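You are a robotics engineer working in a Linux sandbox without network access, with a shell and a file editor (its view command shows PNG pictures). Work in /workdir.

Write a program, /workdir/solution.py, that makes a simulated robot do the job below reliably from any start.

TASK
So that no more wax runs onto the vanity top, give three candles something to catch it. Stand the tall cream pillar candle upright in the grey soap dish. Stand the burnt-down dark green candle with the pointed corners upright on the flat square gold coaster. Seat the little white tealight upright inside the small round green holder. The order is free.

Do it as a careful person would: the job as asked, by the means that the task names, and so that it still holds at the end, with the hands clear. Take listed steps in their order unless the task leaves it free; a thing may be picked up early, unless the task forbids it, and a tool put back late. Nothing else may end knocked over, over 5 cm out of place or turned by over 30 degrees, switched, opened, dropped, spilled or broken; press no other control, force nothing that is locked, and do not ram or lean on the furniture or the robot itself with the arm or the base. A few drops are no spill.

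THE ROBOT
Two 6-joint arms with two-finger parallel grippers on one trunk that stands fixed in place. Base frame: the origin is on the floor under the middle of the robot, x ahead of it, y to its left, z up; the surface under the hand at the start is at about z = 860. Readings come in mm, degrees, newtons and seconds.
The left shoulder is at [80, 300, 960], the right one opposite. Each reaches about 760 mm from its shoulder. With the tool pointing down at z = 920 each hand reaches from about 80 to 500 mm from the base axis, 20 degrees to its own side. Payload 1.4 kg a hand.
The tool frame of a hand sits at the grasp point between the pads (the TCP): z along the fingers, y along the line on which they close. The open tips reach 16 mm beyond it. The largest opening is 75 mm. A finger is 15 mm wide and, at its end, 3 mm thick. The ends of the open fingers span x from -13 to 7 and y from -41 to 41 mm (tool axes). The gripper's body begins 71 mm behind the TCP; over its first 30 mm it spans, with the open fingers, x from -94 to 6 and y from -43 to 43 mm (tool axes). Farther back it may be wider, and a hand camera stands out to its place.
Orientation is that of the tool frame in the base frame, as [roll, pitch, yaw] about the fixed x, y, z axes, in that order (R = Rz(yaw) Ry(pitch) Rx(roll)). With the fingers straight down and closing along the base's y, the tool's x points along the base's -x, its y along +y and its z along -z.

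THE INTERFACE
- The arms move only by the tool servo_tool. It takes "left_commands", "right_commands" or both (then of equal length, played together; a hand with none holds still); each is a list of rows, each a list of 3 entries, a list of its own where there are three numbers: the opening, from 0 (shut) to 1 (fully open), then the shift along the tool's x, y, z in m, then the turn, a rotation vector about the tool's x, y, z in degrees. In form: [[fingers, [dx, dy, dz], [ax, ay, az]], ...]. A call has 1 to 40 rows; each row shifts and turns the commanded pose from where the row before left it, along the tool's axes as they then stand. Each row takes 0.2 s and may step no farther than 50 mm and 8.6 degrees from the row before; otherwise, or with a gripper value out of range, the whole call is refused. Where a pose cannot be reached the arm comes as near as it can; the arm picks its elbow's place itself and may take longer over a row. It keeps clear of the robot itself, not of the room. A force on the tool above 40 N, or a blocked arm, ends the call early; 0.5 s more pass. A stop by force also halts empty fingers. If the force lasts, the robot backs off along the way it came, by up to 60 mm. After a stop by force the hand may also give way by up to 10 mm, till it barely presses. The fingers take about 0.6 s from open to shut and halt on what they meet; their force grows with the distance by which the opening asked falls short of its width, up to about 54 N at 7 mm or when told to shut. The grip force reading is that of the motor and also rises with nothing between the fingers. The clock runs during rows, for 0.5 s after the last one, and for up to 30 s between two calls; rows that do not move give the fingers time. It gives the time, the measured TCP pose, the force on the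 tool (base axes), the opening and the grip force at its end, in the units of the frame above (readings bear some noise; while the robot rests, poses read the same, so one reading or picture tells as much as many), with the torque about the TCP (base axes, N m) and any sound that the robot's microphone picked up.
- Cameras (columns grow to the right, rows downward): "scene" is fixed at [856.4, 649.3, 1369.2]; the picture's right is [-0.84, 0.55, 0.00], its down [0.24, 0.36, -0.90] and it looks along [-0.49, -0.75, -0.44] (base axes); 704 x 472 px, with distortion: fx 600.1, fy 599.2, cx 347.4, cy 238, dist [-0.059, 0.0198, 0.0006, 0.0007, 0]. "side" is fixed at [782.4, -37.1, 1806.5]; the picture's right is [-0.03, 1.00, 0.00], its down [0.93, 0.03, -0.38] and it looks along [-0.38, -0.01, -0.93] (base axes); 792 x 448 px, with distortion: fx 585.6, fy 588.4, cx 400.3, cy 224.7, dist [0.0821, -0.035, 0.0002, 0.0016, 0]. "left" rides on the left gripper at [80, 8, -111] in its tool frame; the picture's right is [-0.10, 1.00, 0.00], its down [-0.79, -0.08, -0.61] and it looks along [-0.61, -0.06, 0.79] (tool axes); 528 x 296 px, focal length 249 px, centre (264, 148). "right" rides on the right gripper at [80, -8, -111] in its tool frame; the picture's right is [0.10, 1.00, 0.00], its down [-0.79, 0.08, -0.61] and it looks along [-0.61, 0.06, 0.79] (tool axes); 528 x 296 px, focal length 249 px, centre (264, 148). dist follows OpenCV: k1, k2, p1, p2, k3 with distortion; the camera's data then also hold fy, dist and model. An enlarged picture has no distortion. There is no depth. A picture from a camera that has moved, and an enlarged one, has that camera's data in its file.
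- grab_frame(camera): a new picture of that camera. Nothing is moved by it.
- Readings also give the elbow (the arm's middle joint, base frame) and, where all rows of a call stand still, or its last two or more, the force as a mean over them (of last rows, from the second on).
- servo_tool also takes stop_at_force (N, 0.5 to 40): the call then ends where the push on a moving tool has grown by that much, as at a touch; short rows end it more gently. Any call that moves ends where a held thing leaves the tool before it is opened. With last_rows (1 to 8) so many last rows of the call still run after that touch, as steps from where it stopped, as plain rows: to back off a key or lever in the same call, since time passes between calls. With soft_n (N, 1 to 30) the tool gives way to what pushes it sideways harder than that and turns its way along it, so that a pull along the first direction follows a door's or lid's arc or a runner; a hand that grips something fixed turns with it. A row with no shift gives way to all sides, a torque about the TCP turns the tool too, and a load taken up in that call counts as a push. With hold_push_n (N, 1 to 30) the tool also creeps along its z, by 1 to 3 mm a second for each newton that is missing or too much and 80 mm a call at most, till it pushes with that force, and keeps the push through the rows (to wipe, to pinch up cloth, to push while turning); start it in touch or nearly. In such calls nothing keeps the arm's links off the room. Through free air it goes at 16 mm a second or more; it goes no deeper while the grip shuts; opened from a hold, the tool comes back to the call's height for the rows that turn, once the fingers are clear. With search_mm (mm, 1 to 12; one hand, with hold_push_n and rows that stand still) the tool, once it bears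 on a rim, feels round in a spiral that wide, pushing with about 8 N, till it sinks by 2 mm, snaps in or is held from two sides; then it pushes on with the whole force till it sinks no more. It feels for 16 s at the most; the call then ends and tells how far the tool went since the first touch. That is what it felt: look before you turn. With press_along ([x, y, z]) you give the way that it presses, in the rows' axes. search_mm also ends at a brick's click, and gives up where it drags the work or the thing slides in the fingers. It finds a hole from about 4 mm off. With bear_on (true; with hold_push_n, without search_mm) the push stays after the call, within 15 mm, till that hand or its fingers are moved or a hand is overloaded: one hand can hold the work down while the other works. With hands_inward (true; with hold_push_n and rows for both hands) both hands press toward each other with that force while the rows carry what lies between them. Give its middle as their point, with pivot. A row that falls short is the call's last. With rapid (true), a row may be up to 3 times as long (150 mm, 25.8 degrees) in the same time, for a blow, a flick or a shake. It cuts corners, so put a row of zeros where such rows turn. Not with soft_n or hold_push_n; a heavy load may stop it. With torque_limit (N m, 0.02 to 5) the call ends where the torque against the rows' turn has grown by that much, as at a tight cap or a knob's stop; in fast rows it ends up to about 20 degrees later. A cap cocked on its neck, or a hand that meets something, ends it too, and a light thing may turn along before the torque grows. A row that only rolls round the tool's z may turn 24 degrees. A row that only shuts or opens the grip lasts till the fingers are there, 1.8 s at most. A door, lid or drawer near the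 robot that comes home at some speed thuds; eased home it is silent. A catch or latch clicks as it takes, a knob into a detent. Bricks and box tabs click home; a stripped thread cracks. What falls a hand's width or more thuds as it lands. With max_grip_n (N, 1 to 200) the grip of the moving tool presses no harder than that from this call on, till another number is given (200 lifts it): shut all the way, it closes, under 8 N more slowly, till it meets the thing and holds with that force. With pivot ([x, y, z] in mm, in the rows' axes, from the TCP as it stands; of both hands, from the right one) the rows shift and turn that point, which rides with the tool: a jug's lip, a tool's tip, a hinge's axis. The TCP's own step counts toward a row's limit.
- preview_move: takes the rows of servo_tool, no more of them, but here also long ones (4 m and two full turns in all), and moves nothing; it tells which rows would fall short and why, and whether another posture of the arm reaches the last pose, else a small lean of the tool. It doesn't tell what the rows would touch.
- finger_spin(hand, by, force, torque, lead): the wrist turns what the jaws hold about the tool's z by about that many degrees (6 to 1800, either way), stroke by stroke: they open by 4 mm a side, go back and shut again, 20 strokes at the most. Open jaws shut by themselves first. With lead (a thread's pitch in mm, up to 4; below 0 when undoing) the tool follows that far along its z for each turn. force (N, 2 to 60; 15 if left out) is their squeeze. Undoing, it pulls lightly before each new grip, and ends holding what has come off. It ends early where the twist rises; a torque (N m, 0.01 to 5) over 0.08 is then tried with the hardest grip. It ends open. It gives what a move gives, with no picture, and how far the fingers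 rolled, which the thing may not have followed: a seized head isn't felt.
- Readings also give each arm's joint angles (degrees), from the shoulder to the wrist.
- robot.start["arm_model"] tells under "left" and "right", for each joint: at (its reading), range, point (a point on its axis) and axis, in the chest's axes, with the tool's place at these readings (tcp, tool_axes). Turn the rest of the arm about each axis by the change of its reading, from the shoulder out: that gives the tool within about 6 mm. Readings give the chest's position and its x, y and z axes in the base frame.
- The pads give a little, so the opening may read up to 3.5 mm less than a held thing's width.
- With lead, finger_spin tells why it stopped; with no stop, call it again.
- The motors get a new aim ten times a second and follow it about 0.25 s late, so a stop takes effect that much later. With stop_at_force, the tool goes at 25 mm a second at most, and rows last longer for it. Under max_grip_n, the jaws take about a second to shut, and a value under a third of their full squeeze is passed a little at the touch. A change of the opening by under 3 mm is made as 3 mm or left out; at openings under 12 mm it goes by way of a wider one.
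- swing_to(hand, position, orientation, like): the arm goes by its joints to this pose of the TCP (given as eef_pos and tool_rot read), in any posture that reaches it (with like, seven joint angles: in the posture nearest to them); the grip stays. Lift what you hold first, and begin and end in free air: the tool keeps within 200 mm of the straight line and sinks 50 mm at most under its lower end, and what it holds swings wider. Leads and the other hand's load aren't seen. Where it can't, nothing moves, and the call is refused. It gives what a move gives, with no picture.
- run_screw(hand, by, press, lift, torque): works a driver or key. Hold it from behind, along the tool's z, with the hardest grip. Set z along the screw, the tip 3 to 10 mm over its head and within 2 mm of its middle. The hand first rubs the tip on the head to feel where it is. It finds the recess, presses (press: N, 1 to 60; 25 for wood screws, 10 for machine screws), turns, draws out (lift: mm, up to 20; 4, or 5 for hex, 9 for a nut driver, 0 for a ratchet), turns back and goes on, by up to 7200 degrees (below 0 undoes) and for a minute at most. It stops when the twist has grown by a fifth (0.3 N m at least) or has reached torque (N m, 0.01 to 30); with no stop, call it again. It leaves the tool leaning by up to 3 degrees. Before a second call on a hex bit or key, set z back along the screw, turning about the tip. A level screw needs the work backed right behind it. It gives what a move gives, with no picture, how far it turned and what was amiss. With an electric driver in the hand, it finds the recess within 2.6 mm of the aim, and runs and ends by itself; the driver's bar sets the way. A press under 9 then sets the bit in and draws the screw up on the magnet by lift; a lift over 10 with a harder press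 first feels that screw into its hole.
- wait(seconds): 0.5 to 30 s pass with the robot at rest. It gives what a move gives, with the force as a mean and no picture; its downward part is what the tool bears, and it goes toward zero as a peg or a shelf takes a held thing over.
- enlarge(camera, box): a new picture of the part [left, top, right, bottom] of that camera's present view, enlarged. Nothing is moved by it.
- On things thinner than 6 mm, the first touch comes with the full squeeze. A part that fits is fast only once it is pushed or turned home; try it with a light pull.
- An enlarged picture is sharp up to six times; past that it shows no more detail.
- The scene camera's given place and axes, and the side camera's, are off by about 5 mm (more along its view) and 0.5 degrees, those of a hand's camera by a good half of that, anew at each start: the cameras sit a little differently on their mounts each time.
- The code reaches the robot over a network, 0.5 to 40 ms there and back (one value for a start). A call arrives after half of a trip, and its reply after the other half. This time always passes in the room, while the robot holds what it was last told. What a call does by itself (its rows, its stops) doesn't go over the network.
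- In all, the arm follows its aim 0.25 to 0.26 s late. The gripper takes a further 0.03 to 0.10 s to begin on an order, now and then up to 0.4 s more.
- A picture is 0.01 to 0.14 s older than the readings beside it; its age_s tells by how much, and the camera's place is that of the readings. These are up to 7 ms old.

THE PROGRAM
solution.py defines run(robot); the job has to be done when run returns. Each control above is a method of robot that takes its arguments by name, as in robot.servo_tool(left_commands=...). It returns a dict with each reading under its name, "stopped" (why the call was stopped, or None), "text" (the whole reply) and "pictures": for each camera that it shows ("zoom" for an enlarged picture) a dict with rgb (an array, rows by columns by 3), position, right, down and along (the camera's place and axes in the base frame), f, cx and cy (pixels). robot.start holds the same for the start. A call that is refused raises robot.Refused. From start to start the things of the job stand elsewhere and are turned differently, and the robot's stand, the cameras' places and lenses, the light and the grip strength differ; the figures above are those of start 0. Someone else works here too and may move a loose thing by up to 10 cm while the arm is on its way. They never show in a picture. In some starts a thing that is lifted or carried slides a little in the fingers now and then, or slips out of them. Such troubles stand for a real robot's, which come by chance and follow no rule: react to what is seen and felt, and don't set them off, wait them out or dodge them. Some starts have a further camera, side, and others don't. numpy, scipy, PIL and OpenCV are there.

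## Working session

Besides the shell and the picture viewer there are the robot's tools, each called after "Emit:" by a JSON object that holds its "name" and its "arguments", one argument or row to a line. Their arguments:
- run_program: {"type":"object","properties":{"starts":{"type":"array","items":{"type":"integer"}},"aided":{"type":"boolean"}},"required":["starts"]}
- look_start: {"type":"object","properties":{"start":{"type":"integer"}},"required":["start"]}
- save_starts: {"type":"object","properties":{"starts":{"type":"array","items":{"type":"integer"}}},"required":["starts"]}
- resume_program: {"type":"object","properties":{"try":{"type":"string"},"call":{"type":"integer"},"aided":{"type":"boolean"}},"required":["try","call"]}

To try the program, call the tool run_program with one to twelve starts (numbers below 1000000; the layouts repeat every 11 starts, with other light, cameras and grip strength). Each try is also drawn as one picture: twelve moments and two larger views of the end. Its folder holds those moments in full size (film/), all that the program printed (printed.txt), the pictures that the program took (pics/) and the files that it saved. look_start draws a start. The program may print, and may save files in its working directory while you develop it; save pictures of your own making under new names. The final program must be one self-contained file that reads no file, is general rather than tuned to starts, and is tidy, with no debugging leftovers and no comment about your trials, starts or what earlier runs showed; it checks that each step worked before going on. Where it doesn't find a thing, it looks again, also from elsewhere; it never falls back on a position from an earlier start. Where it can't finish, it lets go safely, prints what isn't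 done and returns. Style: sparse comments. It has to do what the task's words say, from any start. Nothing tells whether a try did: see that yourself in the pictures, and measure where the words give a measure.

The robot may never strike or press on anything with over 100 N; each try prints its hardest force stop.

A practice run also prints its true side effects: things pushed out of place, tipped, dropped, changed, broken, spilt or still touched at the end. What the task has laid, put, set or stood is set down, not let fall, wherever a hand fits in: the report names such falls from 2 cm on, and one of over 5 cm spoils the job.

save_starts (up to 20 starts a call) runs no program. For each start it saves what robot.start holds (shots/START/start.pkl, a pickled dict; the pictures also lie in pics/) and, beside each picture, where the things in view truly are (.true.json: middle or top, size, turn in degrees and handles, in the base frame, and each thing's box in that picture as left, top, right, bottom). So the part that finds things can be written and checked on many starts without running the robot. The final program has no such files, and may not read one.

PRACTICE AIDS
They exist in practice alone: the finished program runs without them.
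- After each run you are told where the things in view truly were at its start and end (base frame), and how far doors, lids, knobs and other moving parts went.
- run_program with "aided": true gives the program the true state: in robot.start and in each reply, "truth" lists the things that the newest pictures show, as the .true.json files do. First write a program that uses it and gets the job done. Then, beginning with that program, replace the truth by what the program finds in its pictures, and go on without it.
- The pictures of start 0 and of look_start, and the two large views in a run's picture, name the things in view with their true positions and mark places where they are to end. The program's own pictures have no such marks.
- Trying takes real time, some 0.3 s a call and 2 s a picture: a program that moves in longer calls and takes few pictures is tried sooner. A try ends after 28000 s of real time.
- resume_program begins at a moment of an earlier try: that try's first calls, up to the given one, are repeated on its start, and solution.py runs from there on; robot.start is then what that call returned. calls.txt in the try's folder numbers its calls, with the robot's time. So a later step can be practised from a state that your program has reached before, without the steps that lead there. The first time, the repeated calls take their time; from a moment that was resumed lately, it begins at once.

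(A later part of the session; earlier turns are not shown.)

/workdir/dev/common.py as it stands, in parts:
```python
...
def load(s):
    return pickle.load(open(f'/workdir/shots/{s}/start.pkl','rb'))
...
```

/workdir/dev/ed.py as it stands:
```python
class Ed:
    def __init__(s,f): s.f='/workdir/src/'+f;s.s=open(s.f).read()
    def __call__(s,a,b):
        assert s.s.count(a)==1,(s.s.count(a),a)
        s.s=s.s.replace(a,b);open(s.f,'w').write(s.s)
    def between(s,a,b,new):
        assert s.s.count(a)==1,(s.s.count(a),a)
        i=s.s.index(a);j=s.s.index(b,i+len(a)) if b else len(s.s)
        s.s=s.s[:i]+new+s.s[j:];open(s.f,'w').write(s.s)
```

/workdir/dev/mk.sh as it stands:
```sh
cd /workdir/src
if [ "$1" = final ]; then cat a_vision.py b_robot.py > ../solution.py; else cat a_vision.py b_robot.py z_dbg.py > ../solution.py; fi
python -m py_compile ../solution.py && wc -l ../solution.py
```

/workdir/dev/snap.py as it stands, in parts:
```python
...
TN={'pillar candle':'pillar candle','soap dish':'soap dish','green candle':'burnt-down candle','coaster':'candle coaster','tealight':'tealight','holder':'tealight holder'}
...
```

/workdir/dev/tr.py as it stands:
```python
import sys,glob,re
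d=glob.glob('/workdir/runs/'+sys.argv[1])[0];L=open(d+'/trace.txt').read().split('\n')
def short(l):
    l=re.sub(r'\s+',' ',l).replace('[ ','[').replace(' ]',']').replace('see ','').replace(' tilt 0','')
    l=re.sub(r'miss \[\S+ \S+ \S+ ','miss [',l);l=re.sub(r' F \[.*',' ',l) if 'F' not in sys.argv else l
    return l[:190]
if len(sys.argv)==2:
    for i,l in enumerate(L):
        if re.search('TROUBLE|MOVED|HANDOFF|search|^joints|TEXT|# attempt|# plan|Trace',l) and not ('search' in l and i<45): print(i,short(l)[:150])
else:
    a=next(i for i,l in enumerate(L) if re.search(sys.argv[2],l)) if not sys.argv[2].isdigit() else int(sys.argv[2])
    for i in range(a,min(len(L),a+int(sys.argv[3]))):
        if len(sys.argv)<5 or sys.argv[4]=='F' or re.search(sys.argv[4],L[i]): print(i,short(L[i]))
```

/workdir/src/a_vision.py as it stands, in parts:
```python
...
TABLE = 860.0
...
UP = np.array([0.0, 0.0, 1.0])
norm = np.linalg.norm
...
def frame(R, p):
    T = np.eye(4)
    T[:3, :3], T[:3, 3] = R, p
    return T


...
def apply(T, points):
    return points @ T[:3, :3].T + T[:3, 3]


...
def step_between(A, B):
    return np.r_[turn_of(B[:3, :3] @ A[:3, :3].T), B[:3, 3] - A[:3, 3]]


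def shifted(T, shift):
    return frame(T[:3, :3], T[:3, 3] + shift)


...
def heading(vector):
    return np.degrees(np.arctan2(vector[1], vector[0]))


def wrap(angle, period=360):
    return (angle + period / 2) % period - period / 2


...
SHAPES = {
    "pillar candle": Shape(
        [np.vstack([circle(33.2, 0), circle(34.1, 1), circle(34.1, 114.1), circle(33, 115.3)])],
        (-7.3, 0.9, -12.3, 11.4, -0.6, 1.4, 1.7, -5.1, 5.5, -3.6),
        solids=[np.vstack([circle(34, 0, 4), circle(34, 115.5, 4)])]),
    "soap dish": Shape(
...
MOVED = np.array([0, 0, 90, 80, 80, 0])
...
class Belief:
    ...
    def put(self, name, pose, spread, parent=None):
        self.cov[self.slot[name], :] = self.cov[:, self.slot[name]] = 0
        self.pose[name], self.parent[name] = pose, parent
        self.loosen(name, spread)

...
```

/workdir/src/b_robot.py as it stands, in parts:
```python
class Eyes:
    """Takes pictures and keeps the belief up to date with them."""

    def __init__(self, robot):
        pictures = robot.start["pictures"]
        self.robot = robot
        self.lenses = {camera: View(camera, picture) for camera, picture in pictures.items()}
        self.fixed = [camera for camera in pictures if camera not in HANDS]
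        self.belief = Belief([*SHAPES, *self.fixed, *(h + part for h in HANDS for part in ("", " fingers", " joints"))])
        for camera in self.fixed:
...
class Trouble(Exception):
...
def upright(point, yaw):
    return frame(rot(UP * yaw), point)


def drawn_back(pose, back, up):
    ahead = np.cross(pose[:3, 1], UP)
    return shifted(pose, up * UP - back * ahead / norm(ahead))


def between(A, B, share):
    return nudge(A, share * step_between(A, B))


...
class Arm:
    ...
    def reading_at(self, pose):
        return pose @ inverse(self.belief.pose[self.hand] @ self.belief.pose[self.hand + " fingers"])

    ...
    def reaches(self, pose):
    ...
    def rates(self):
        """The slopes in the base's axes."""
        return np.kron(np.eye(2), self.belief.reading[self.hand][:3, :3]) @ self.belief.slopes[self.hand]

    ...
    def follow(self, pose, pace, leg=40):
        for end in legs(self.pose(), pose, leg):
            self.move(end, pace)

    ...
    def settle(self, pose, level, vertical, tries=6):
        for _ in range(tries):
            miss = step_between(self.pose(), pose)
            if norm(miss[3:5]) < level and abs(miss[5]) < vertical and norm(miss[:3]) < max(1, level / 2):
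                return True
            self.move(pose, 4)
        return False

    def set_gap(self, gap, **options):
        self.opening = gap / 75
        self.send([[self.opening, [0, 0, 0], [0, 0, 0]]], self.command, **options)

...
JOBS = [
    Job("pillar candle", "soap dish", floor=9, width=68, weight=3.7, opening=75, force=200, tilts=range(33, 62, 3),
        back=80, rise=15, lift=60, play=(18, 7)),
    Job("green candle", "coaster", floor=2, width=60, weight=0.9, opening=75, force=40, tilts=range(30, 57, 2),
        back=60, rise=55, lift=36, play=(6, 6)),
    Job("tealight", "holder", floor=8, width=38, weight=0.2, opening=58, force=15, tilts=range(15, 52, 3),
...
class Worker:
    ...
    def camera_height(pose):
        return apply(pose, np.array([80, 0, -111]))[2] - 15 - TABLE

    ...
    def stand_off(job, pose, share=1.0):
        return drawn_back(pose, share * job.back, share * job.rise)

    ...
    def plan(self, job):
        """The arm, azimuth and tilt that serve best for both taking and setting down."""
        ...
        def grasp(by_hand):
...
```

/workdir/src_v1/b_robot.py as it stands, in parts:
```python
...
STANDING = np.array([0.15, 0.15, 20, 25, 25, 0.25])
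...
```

```bash
cd /workdir/dev; python - <<'EOF'
from ed import Ed
r=Ed('b_robot.py')
r.between('''    def reaches(self, pose):''','''    def rates(self):''','''    def stretch(self, pose):
        """How far the shoulder and elbow have to span for this pose; infinite where it is out of reach."""
        pose = self.reading_at(pose)
        wrist = apply(pose, np.array([-43.3, 0, -166.4])) - self.base
        out = np.r_[wrist[:2], 0] / norm(wrist[:2])
        pitch = np.arctan2(pose[:3, 2] @ out, -pose[2, 2])
        ahead, above = norm(wrist[:2]) - 20 - 74 * np.sin(pitch), wrist[2] + 74 * np.cos(pitch)
        span = np.hypot(ahead, above)
        if not 150 < span < 512 or abs(wrap(heading(pose[:3, 1]) - 90 - heading(out))) > 85:
            return np.inf
        forearm = np.arctan2(above, ahead) - np.arccos((252.2 ** 2 + span ** 2 - 264 ** 2) / (2 * 252.2 * span))
        return span if abs(np.degrees(forearm - pitch) + 76) < 83 else np.inf

''')
r("if all(arm.reaches(pose) for pose in poses[1:]):","if max(map(arm.stretch, poses[1:])) < np.inf:")
r('''        if self.camera_height(pose) < 7 or not all(arm.reaches(p) for p in way + [drawn_back(pose, 12, job.lift)]):
            return np.inf
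''','''        stretch = max(map(arm.stretch, way + [drawn_back(pose, 15, job.lift)]))
        if self.camera_height(pose) < 7 or stretch == np.inf:
            return np.inf
''')
r("        return np.inf if room < 4 else 1.5 * max(0, 25 - room) + 0.15 * abs(twist) + 25 * repeats",
"""        cost = 1.5 * max(0, 25 - room) + 0.15 * abs(twist) + (max(0, stretch - 480) / 8) ** 2 + 25 * repeats
        return cost if room > 4 else np.inf""")
r('''            return drawn_back(frame(R, spot), 5, 26)
''','''            # At the end of its reach the hand lies flatter and takes the near corners.
            flatter = max(0, tilt - 56)
            return drawn_back(frame(R, spot), 5 + 3.5 * flatter, 26 + 2.5 * flatter)
''')
r("tilts=range(33, 62, 3)","tilts=range(33, 76, 3)")
r("width=60, weight=0.9, opening=75, force=40, tilts=range(30, 57, 2)","width=58, weight=0.9, opening=75, force=40, tilts=range(30, 63, 2)")
r("options.append((taking + putting[0] + tilt + 15 * (putting[1] == np.inf), arm, azimuth, tilt))",
"""cost = taking + putting[0] + 15 * (putting[1] == np.inf) + tilt + 2.5 * max(0, tilt - 56)
                options.append((cost, arm, azimuth, tilt))""")
r("        arm.settle(grasp(False), 1.5, 2, 10)\n","""        pose = grasp(False)
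        if not arm.settle(pose, 1.5, 2, 10) and norm(step_between(arm.pose(), pose)[3:]) > 7:
            raise Trouble(f"the {arm.hand} hand falls short of the {job.candle}")
""")
r("- job.width) > 7:","- job.width) > 8:")
r("0.8 * max(0, 1 - arm.gap / job.width))","0.8 * max(0, 1 - arm.gap / job.width))")
EOF
grep -n "job.width" ../src/b_robot.py; grep -h -A1 "# grip.*green" ../runs/015*/trace.txt | grep -o "gap [0-9.]* [0-9.]*" | tr '\n' ';'
cat > mc.py <<'EOF'
# planning under random moves
from snap import *
import collections
rng=np.random.default_rng(int(sys.argv[1]));LAY=[]
for k in range(33,44):
    st=pickle.load(open('/workdir/runs/014_start%d/log.pkl'%k,'rb'))[0][2]
    for c,p in st['pictures'].items(): p['rgb']=np.zeros((20,20,3),np.uint8)
    T={t['name']:t for t in st['truth'] if 'centre' in t}
    LAY.append((st,{n:(np.array(T[TN[n]]['centre'][:2]),T[TN[n]].get('yaw',0)+90*(n=='green candle')) for n in SHAPES}))
stat=collections.Counter()
for it in range(int(sys.argv[2])):
    k=it%11;st,P=LAY[k];P=dict(P)
    class R: start=st;Refused=KeyError
    w=Worker(R);b=w.belief
    n=list(SHAPES)[rng.integers(6)];first=[i for i,j in enumerate(JOBS) if n in j[:2]][0]
    for j in JOBS[:first]: P[j.candle]=P[j.catcher]
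    while True:
        a=rng.uniform(0,7);p=P[n][0]+rng.uniform(55,100)*np.array([np.cos(a),np.sin(a)])
        if p[0]>300 and all(norm(p-P[o][0])>.9*(SHAPES[n].radius+SHAPES[o].radius)+5 for o in P if o!=n): break
    P[n]=(p,P[n][1]+rng.uniform(-8,8))
    for m in P: b.put(m,upright([*P[m][0],TABLE],P[m][1]),STANDING)
    todo=JOBS[first:];log=[]
    for j in todo*2:
        if j in todo:
            try: arm,az,t=w.plan(j);log.append((arm.hand[0],t));b.pose[j.candle]=shifted(b.pose[j.catcher],UP*j.floor);todo=[x for x in todo if x is not j]
            except Trouble: pass
    stat[n,bool(todo)]+=1
    if todo: print('layout',k,'moved',n,p.round(),'stuck',[j.candle for j in todo],{m:int(norm(P[m][0]-p)) for m in P if m!=n and norm(P[m][0]-p)<130},flush=True)
print(stat)
EOF
(timeout 500 python mc.py 1 110 > /tmp/m1.txt &  timeout 500 python mc.py 2 110 > /tmp/m2.txt; wait); cat /tmp/m1.txt /tmp/m2.txt
```

```text
511:        if abs(arm.gap + 0.08 * arm.squeeze - job.width) > 8:
520:        self.belief.shapes[job.candle] = SHAPES[job.candle].squeezed(held[1, :3], 0.8 * max(0, 1 - arm.gap / job.width))
525:        return arm.gap > job.width - 22 and arm.squeeze > 3
653:        arm.set_gap(job.width + 6 if job.candle == "tealight" else job.opening)
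gap 58.7 34.4;gap 59.0 36.5;gap 60.5 31.9;gap 59.4 34.8;gap 59.1 37.2;gap 59.7 34.6;gap 59.8 33.0;gap 60.1 39.2;gap 59.3 34.8;
```

```bash
cd /workdir/dev; bash mk.sh; sed -i 's/    stat\[n,bool(todo)\]+=1/    stat[n,bool(todo)]+=1\n    if it%22==21: print(it+1,"done",flush=True)/' mc.py; nohup python mc.py 3 330 > /tmp/m1.txt 2>&1 &
```

```text
1297 ../solution.py
```

Emit:
{"name": "run_program", "arguments": {
  "starts": [51],
  "aided": true
}}

```text
start 51: the program ran to its end; ended at 287 s after 256 calls; force stops 0; side effects: none; picture: runs/016_start51/film.png
truly, at the start (base frame, mm): pillar candle middle [652.0, 143.0, 919.0], turned 12.0 degrees; soap dish middle [457.0, 234.0, 872.0], turned 97.0 degrees; burnt-down candle middle [650.0, -82.0, 892.0], turned -90.0 degrees; candle coaster middle [590.0, -220.0, 861.0], turned -90.0 degrees; tealight middle [500.0, -175.0, 868.0], turned 36.0 degrees; tealight holder top [481.0, 77.0, 868.0], turned 166.0 degrees; lighter safety slide middle [490.0, -484.0, 882.0], slid to 0.0 (shut 0.0, open 10.0); candle lighter middle [490.0, -554.0, 870.0], turned -90.0 degrees; plastic scraper middle [570.0, -485.0, 867.0], turned -90.0 degrees; lighter button middle [490.0, -534.0, 884.0], slid to -0.0 (shut 0.0, open 5.0); tealight holder middle [481.0, 77.0, 873.0], turned 166.0 degrees; small dish middle [705.0, -345.0, 875.0], turned -90.0 degrees; face cloth middle [518.0, 598.0, 863.0], its own corners [[425.0, 695.0, 863.0], [419.0, 511.0, 864.0], [605.0, 504.0, 863.0], [610.0, 688.0, 863.0]], 100% lying open; corner cabinet drawer middle [700.0, -505.0, 737.0], slid to 0.0 (shut 0.0, open 615.0); hair dryer middle [766.0, -589.0, 883.0], turned -90.0 degrees; bath oil bottle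 middle [839.0, -341.0, 919.0], turned -125.0 degrees
truly, at the end (base frame, mm): pillar candle middle [459.0, 234.0, 929.0], turned 19.0 degrees; soap dish middle [457.0, 234.0, 872.0], turned 97.0 degrees; burnt-down candle middle [592.0, -220.0, 894.0], turned -90.0 degrees; candle coaster middle [590.0, -220.0, 861.0], turned -90.0 degrees; tealight middle [486.0, 68.0, 876.0], turned 59.0 degrees; tealight holder top [487.0, 67.0, 868.0], turned 159.0 degrees; candle lighter middle [490.0, -554.0, 870.0], turned -90.0 degrees; lighter button middle [490.0, -534.0, 884.0], slid to -0.0 (shut 0.0, open 5.0); plastic scraper middle [570.0, -485.0, 867.0], turned -90.0 degrees; tealight holder middle [487.0, 67.0, 873.0], turned 159.0 degrees; face cloth middle [518.0, 598.0, 863.0], its own corners [[425.0, 695.0, 863.0], [419.0, 511.0, 864.0], [605.0, 504.0, 863.0], [610.0, 688.0, 863.0]], 100% lying open
truly, parts that move: lighter safety slide slides from 0 (shut) to 10 (open) mm: 0 at the start, 0 to 0 on the way, 0 at the end; lighter button slides from 0 (shut) to 5 (open) mm: -0 at the start, -0 to -0 on the way, -0 at the end; corner cabinet drawer slides from 0 (shut) to 615 (open) mm: 0 at the start, 0 to 0 on the way, 0 at the end; top vanity drawer slides from 0 (shut) to 615 (open) mm: 0 at the start, 0 to 0 on the way, 0 at the end; spray bottle trigger turns from 0 (shut) to 20 (open) degrees: -0 at the start, -0 to -0 on the way, -0 at the end; soap pump slides from 0 (shut) to 9 (open) mm: -0 at the start, -0 to -0 on the way, -0 at the end; second vanity drawer slides from 0 (shut) to 615 (open) mm: 0 at the start, 0 to 0 on the way, 0 at the end
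Done: the pillar candle onto the soap dish
Done: the green candle onto the coaster
Done: the tealight onto the holder
calls 256 pics 128 clock 280.9 cpu 78
```

```bash
cd /workdir/dev; python tr.py 016_start51 | cut -c1-150; python tr.py 016_start51 "# line_up.*tealight" 44 | cut -c1-140
```

```text
36 # attempt pillar candle
37 # plan left -14.848711734716499 48
71  t40 c36 pillar scene q1.00 c0.80 k0.9 ok HANDOFF [636. 148.8 867.1] yaw-2 lean1.0 d15.8 err [0. 1.7 1.5] tilt 1 
177 # attempt green candle
178 # plan right -0.6177754684055614 46
232  t133 c145 coaste right q1.00 c0.56 k0.7 ok HANDOFF [589.1 -219.6 859.8] yaw90 lean0.1 d0.2 err [-0.9 0.4 -0.2] H [0. 1.1 -2.7 7.9 2. -2.]
302 # attempt tealight
303 # plan right 13.026952690065833 30
312  t180 c185 green side q0.70 c1.00 k0.9 ok MOVED [591.7 -216.5 862.4] yaw90 lean1.1 d2.5 err [-0.9 3.3 0.4] 
407  t232 c249 holder right q0.91 c0.81 k1.0 ok HANDOFF [479.5 78.1 860.4] yaw-4 lean0.1 d0.1 err [-7.5 11.1 0.4] H [0.5 1.3 -2.1 5.5 10.1 3.7]
412  t234 c252 holder scene q0.86 c1.00 k1.0 ok MOVED [485.7 68.6 860.4] yaw-1 lean0.1 d11.3 err [-1.3 1.6 0.4] 
420  t241 c254 green scene q0.85 c1.00 k0.9 ok MOVED [589.5 -218.8 862.3] yaw1 lean1.1 d2.5 err [-2.7 1.8 0.3] 
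446 joints left [-0.2 0.4 -0.2 -0.4 -0.5 -0.4]
447 joints right [0.2 0.2 0.1 0.7 -0.6 -1.4]
367 # line_up right tealight 26.37820664368446
368  t215 c222 tealig scene q0.75 c0.95 k0.7 ok [483.3 78.3 897.6] yaw26 lean2.3 d3.5 err [-1. 0.1 0.1] tilt 1 
369  t216 c222 holder scene q0.88 c0.79 k1.0 ok [479.9 77.6 860.4] yaw-2 lean0.1 d0.5 err [-1.1 0.6 0.4] 
370  t217 c223 tealig right q0.96 c0.97 k0.9 ok [483.5 79. 897.9] yaw26 lean2.0 d0.7 err [-0.7 0.8 0.4] tilt 1 H [1.1 1.3 -2.2 6. -2.2 2.6]
371  t218 c223 holder right q0.96 c0.80 k1.0 ok [479.9 77.7 860.4] yaw-3 lean0.1 d0.1 err [-1.1 0.7 0.4] H [1.1 1.3 -2.2 6.1 -2.1 2.4]
372  c224 244s mv r n1 at [475.3 73. 920.6] miss [0.9 -0.1 0.7] sag [-0.3 0.4 -0.] gap 36.7 15.1 
373  c225 245s mv r n1 at [475.1 72.9 920.5] miss [0.7 -0.2 0.6] sag [-0.3 0.4 0.] gap 36.7 14.6 
374  c226 246s mv r n1 at [474.6 72.4 920.5] miss [0.2 -0.7 0.6] sag [-0.3 0.4 0.] gap 36.7 14.5 
375  c227 247s mv r n1 at [474.4 72.4 920.3] miss [0. -0.7 0.4] sag [-0.2 0.2 0.1] gap 36.7 14.7 
376  c228 248s mv r n1 at [474.4 72.5 920.3] miss [0. -0.6 0.4] sag [-0.1 -0.1 0.2] gap 36.7 14.8 
377  c229 250s mv r n1 at [475.2 73.2 920.1] miss [0.8 0.1 0.2] sag [-0.2 0.2 0.2] gap 36.7 14.5 
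378  t219 c230 tealig scene q0.76 c0.97 k0.7 ok [481.3 77.5 894.7] yaw26 lean0.7 d0.6 err [0.2 0.5 0.2] tilt 1 
379  t220 c230 holder scene q0.87 c0.79 k1.0 ok [479.8 77.7 860.4] yaw-3 lean0.1 d0.1 err [-1.2 0.7 0.4] 
380  t221 c231 tealig right q0.96 c0.97 k0.9 ok [481.5 77.2 894.8] yaw26 lean0.5 d0.1 err [0.4 0.3 0.3] tilt 1 H [1.3 1.1 -2.2 6.1 -2.5 2.5]
381  t222 c231 holder right q0.97 c0.79 k1.0 ok [479.9 77.5 860.4] yaw-4 lean0.1 d0.2 err [-1.1 0.5 0.4] H [1.1 1. -2.1 6.1 -2.2 2.3]
382  c232 252s mv r n1 at [474.8 73.4 920.4] miss [0.6 0.6 0.4] sag [-0.2 0. 0.5] gap 36.7 15.1 
383  c233 253s mv r n1 at [474.3 73.1 921.2] miss [0.1 0.3 1.2] sag [-0.7 0.9 -0.2] gap 36.7 14.1 
384  t223 c234 tealig scene q0.82 c0.95 k0.7 ok [480.1 77.8 895.4] yaw26 lean0.3 d0.3 err [0.1 1.8 0.9] tilt 2 
385  t224 c234 holder scene q0.84 c0.80 k1.0 ok [479.8 77.7 860.4] yaw-4 lean0.1 d0.2 err [-1.2 0.6 0.4] 
386  t225 c235 tealig right q0.96 c0.97 k0.9 ok [480.1 77.4 895.1] yaw26 lean0.1 d0.1 err [0.1 1.4 0.6] tilt 2 H [1.1 0.9 -2.2 6.1 -2.3 2.5]
387  t226 c235 holder right q0.96 c0.79 k1.0 ok [479.9 77.6 860.4] yaw-4 lean0.1 d0.1 err [-1.1 0.6 0.4] H [1.1 0.9 -2.1 6.2 -2.1 2.4]
388 # lower right [479.9 77.6 879.5]
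389  c236 256s mv r n2 at [472.8 71.8 915.4] miss [-1.2 -1. -0.4] sag [-0.7 1.1 -0.6] gap 36.7 15.1 
390  c237 257s mv r n2 at [473.4 72.1 909.7] miss [-0.6 -0.7 -0.7] sag [-0.5 0.5 -0.3] gap 36.7 14.6 
391  c238 259s mv r n6 at [474.4 73.9 906.5] miss [0.4 1.1 1.9] sag [-0.5 0.7 -0.3] gap 36.7 14.7 
392  c239 260s mv r n2 at [473.9 72.8 906.5] miss [-0.1 0. 2.3] sag [-0.5 1.2 -1.] gap 36.7 14.0 
393  c240 261s mv r n1 at [475.4 74.2 903.2] miss [1.4 1.4 -1.] sag [-0.5 0.9 -0.4] gap 36.7 15.4 
394  t227 c241 tealig scene q0.97 c0.96 k0.7 ok [481. 79. 878.5] yaw26 lean1.8 d1.1 err [-0.7 2.1 2.] tilt 2 
395  t228 c241 holder scene q0.86 c0.79 k0.9 ok [479.8 77.5 860.4] yaw-4 lean0.1 d0.2 err [-1.2 0.5 0.4] 
396  t229 c242 tealig right q0.96 c0.97 k0.9 ok [481. 78.1 878.3] yaw26 lean1.3 d0.6 err [0.1 1.2 1.8] tilt 2 H [1. 1.3 -2.1 5.9 -2.1 2.2]
397  t230 c242 holder right q0.88 c0.72 k1.0 ok [479.8 77.5 860.4] yaw-4 lean0.1 d0.0 err [-1.2 0.5 0.4] H [0.9 1.3 -2. 6.4 -2.1 2.4]
398 # let_go right tealight
399 # withdraw right tealight
400  c243 268s mv r n1 at [475.4 74.1 903.2] miss [1.3 1.3 -1.] sag [-0. 0.3 -0.] gap 37.7 0.0 
401  c244 269s mv r n1 at [473.3 71.9 908.3] miss [-2.1 -2.2 -6.8] sag [-0.5 0.5 -0.5] gap 37.7 0.1 
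402  c245 271s mv r n1 at [474.3 72.8 908.4] miss [-1.1 -1.3 -6.8] sag [-0.5 0.5 -0.2] gap 57.8 0.1 
403  c246 272s mv r n3 at [468.3 67.3 925.1] miss [-0. -0.4 -3.9] sag [-1. 0.8 -0.5] gap 57.8 0.2 
404  c247 274s mv r n3 at [462.6 61.7 948.6] miss [0.1 -1. -1.] sag [-1. 0.8 -0.7] gap 57.8 0.0 
405  c248 275s mv r n3 at [460.3 59.7 975.4] miss [3.7 2. 5.2] sag [-0.9 1. -0.3] gap 57.8 0.1 
406  t231 c249 tealig right q1.00 c1.00 k1.0 ok [484.9 68.4 869.2] yaw26 lean0.5 d10.4 err [-1.2 0.3 1.7] H [0.9 1.3 -2.1 6. -1.2 2.8]
407  t232 c249 holder right q0.91 c0.81 k1.0 ok HANDOFF [479.5 78.1 860.4] yaw-4 lean0.1 d0.1 err [-7.5 11.1 0.4] H [0.5 1.3 -2.1 5.5 10.1 3
408  c250 277s mv r n1 at [452.5 69.6 977.7] miss [-4.1 11.9 7.5] sag [-0.9 1.7 -0.7] gap 74.7 0.1 
409 # park right
410  c251 281s mv r n15 at [300.2 -329.1 1074.8] miss [0.2 0.9 4.8] sag [0.5 -0.2 0.] gap 74.7 0.1 
```

```bash
cd /workdir/dev; for d in ../runs/015* ../runs/016*; do grep -A4 "# withdraw.*tealight" $d/trace.txt | tail -4 | head -3 | sed 's/  */ /g; s/\[ /[/g' | awk '{printf "%s ", $0}' | grep -o "at \[[^]]*\]\|gap [0-9.]* [0-9.]*" | sed 's/at \[[^ ]* [^ ]* //' | tr '\n' ' '; grep -B3 "# let_go.*tealight" $d/trace.txt | grep "see teali" | tail -1 | grep -o "\[[^]]*\] yaw\|err \[[^]]*\]" | tr '\n' ' '; echo; done; cat /tmp/m1.txt
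```

```text
904.4] gap 43.9 0.1 911.7] gap 43.9 0.1 912.7] gap 58.0 0.1 [494.3 102.2 877.6] yaw err [ 2.3  3.2 -0.9] 
905.2] gap 44.2 0.0 915.3] gap 44.2 0.0 916.2] gap 58.1 0.1 [458.6 138.5 884. ] yaw err [-2.4  1.5  0.5] 
904.5] gap 43.9 0.2 911. ] gap 43.9 0.0 916. ] gap 58.1 0.0 [548.8 -78.9 881.7] yaw err [-3.2  1.1  1.2] 
903.8] gap 43.9 0.0 912.8] gap 43.9 0.0 912.8] gap 58.0 0.1 [491.7  99.9 879.8] yaw err [-0.3  0.9  0.3] 
905.1] gap 43.7 0.2 914.6] gap 43.7 0.1 915.2] gap 57.7 0.0 [461.5 141.3 879.4] yaw err [-0.5  3.3  0.9] 
905.3] gap 44.1 0.1 914.2] gap 44.1 0.0 914.2] gap 58.1 0.0 [404.3 115.9 885.6] yaw err [-7.3  1.7  0.1] 
904.4] gap 43.7 0.0 916.7] gap 43.7 0.1 920. ] gap 57.7 0.1 [510.5  15.7 879.7] yaw err [-1.6 -0.3  0.2] 
904.3] gap 43.9 0.1 917. ] gap 43.9 0.2 918.3] gap 58.0 0.0 [377.1  90.3 880.6] yaw err [-0.9  0.3  0.1] 
903.7] gap 44.1 0.0 912.9] gap 44.1 0.1 913. ] gap 58.1 0.1 [406.1  26.4 882.9] yaw err [4.1 4.4 0.4] 
906.4] gap 43.8 0.0 918.8] gap 43.8 0.1 919.1] gap 57.8 0.1 [479.   76.8 881.8] yaw err [ 0.2 -1.   1.2] 
903.2] gap 37.7 0.0 908.3] gap 37.7 0.1 908.4] gap 57.8 0.1 [481.   78.1 878.3] yaw err [0.1 1.2 1.8] 
22 done
44 done
66 done
88 done
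```

```bash
cd /workdir/dev; python - <<'EOF'
from ed import Ed
r=Ed('b_robot.py')
r("7 - lowest[2]])","8.5 - lowest[2]])")
r("depth = max(0, rim + 1.5 - tips - job.floor)","depth = max(0, rim + 3.5 - tips - job.floor)")
r.between('''        # Tips that dip into the holder would drag it along if they opened wide.''','''        arm.follow(self.stand_off(job, start), 10, 30)''','''        # Tips that dip into the holder would drag it along, so they open just a little, and rise if they are caught.
        gap = job.width + 6 if job.candle == "tealight" else job.opening
        for _ in range(3):
            arm.set_gap(gap)
            if arm.gap > gap - 3:
                break
            arm.set_gap(job.width - 3)
            arm.settle(shifted(arm.pose(), UP * 4), 2, 1.5)
        start = arm.pose()
        if job.candle != "pillar candle":
            start = shifted(start, UP * 12)
            arm.settle(start, 4, 4)
        if gap < job.opening:
            arm.set_gap(job.opening)
''')
EOF
cat /tmp/m1.txt
```

```text
22 done
44 done
66 done
88 done
```

```bash
cd /workdir/runs; grep -l "slipped\|slid in" */trace.txt; for f in $(grep -l "slipped\|slid in" */trace.txt); do echo $f; grep -B60 -m1 "TROUBLE.*sli" $f | tac | sed '/# grip/q' | tac | grep "# \| mv " | sed 's/  */ /g; s/\[ /[/g; s/miss.*gap/gap/; s/ F .*//' | tail -9; done; cat /tmp/m1.txt; grep -c "see.*MOVED" 01[345]*/trace.txt | tr '\n' ' '
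```

```text
22 done
44 done
66 done
88 done
110 done
013_start22/trace.txt:1 013_start23/trace.txt:1 013_start26/trace.txt:1 013_start27/trace.txt:0 013_start28/trace.txt:1 013_start31/trace.txt:4 014_start33/trace.txt:0 014_start34/trace.txt:0 014_start35/trace.txt:25 014_start36/trace.txt:0 014_start37/trace.txt:2 014_start38/trace.txt:4 014_start39/trace.txt:0 014_start40/trace.txt:1 014_start41/trace.txt:0 014_start42/trace.txt:3 014_start43/trace.txt:1 015_start34/trace.txt:0 015_start35/trace.txt:1 015_start44/trace.txt:0 015_start45/trace.txt:0 015_start46/trace.txt:0 015_start47/trace.txt:1 015_start48/trace.txt:0 015_start49/trace.txt:1 015_start50/trace.txt:0 015_start51/trace.txt:2 
```

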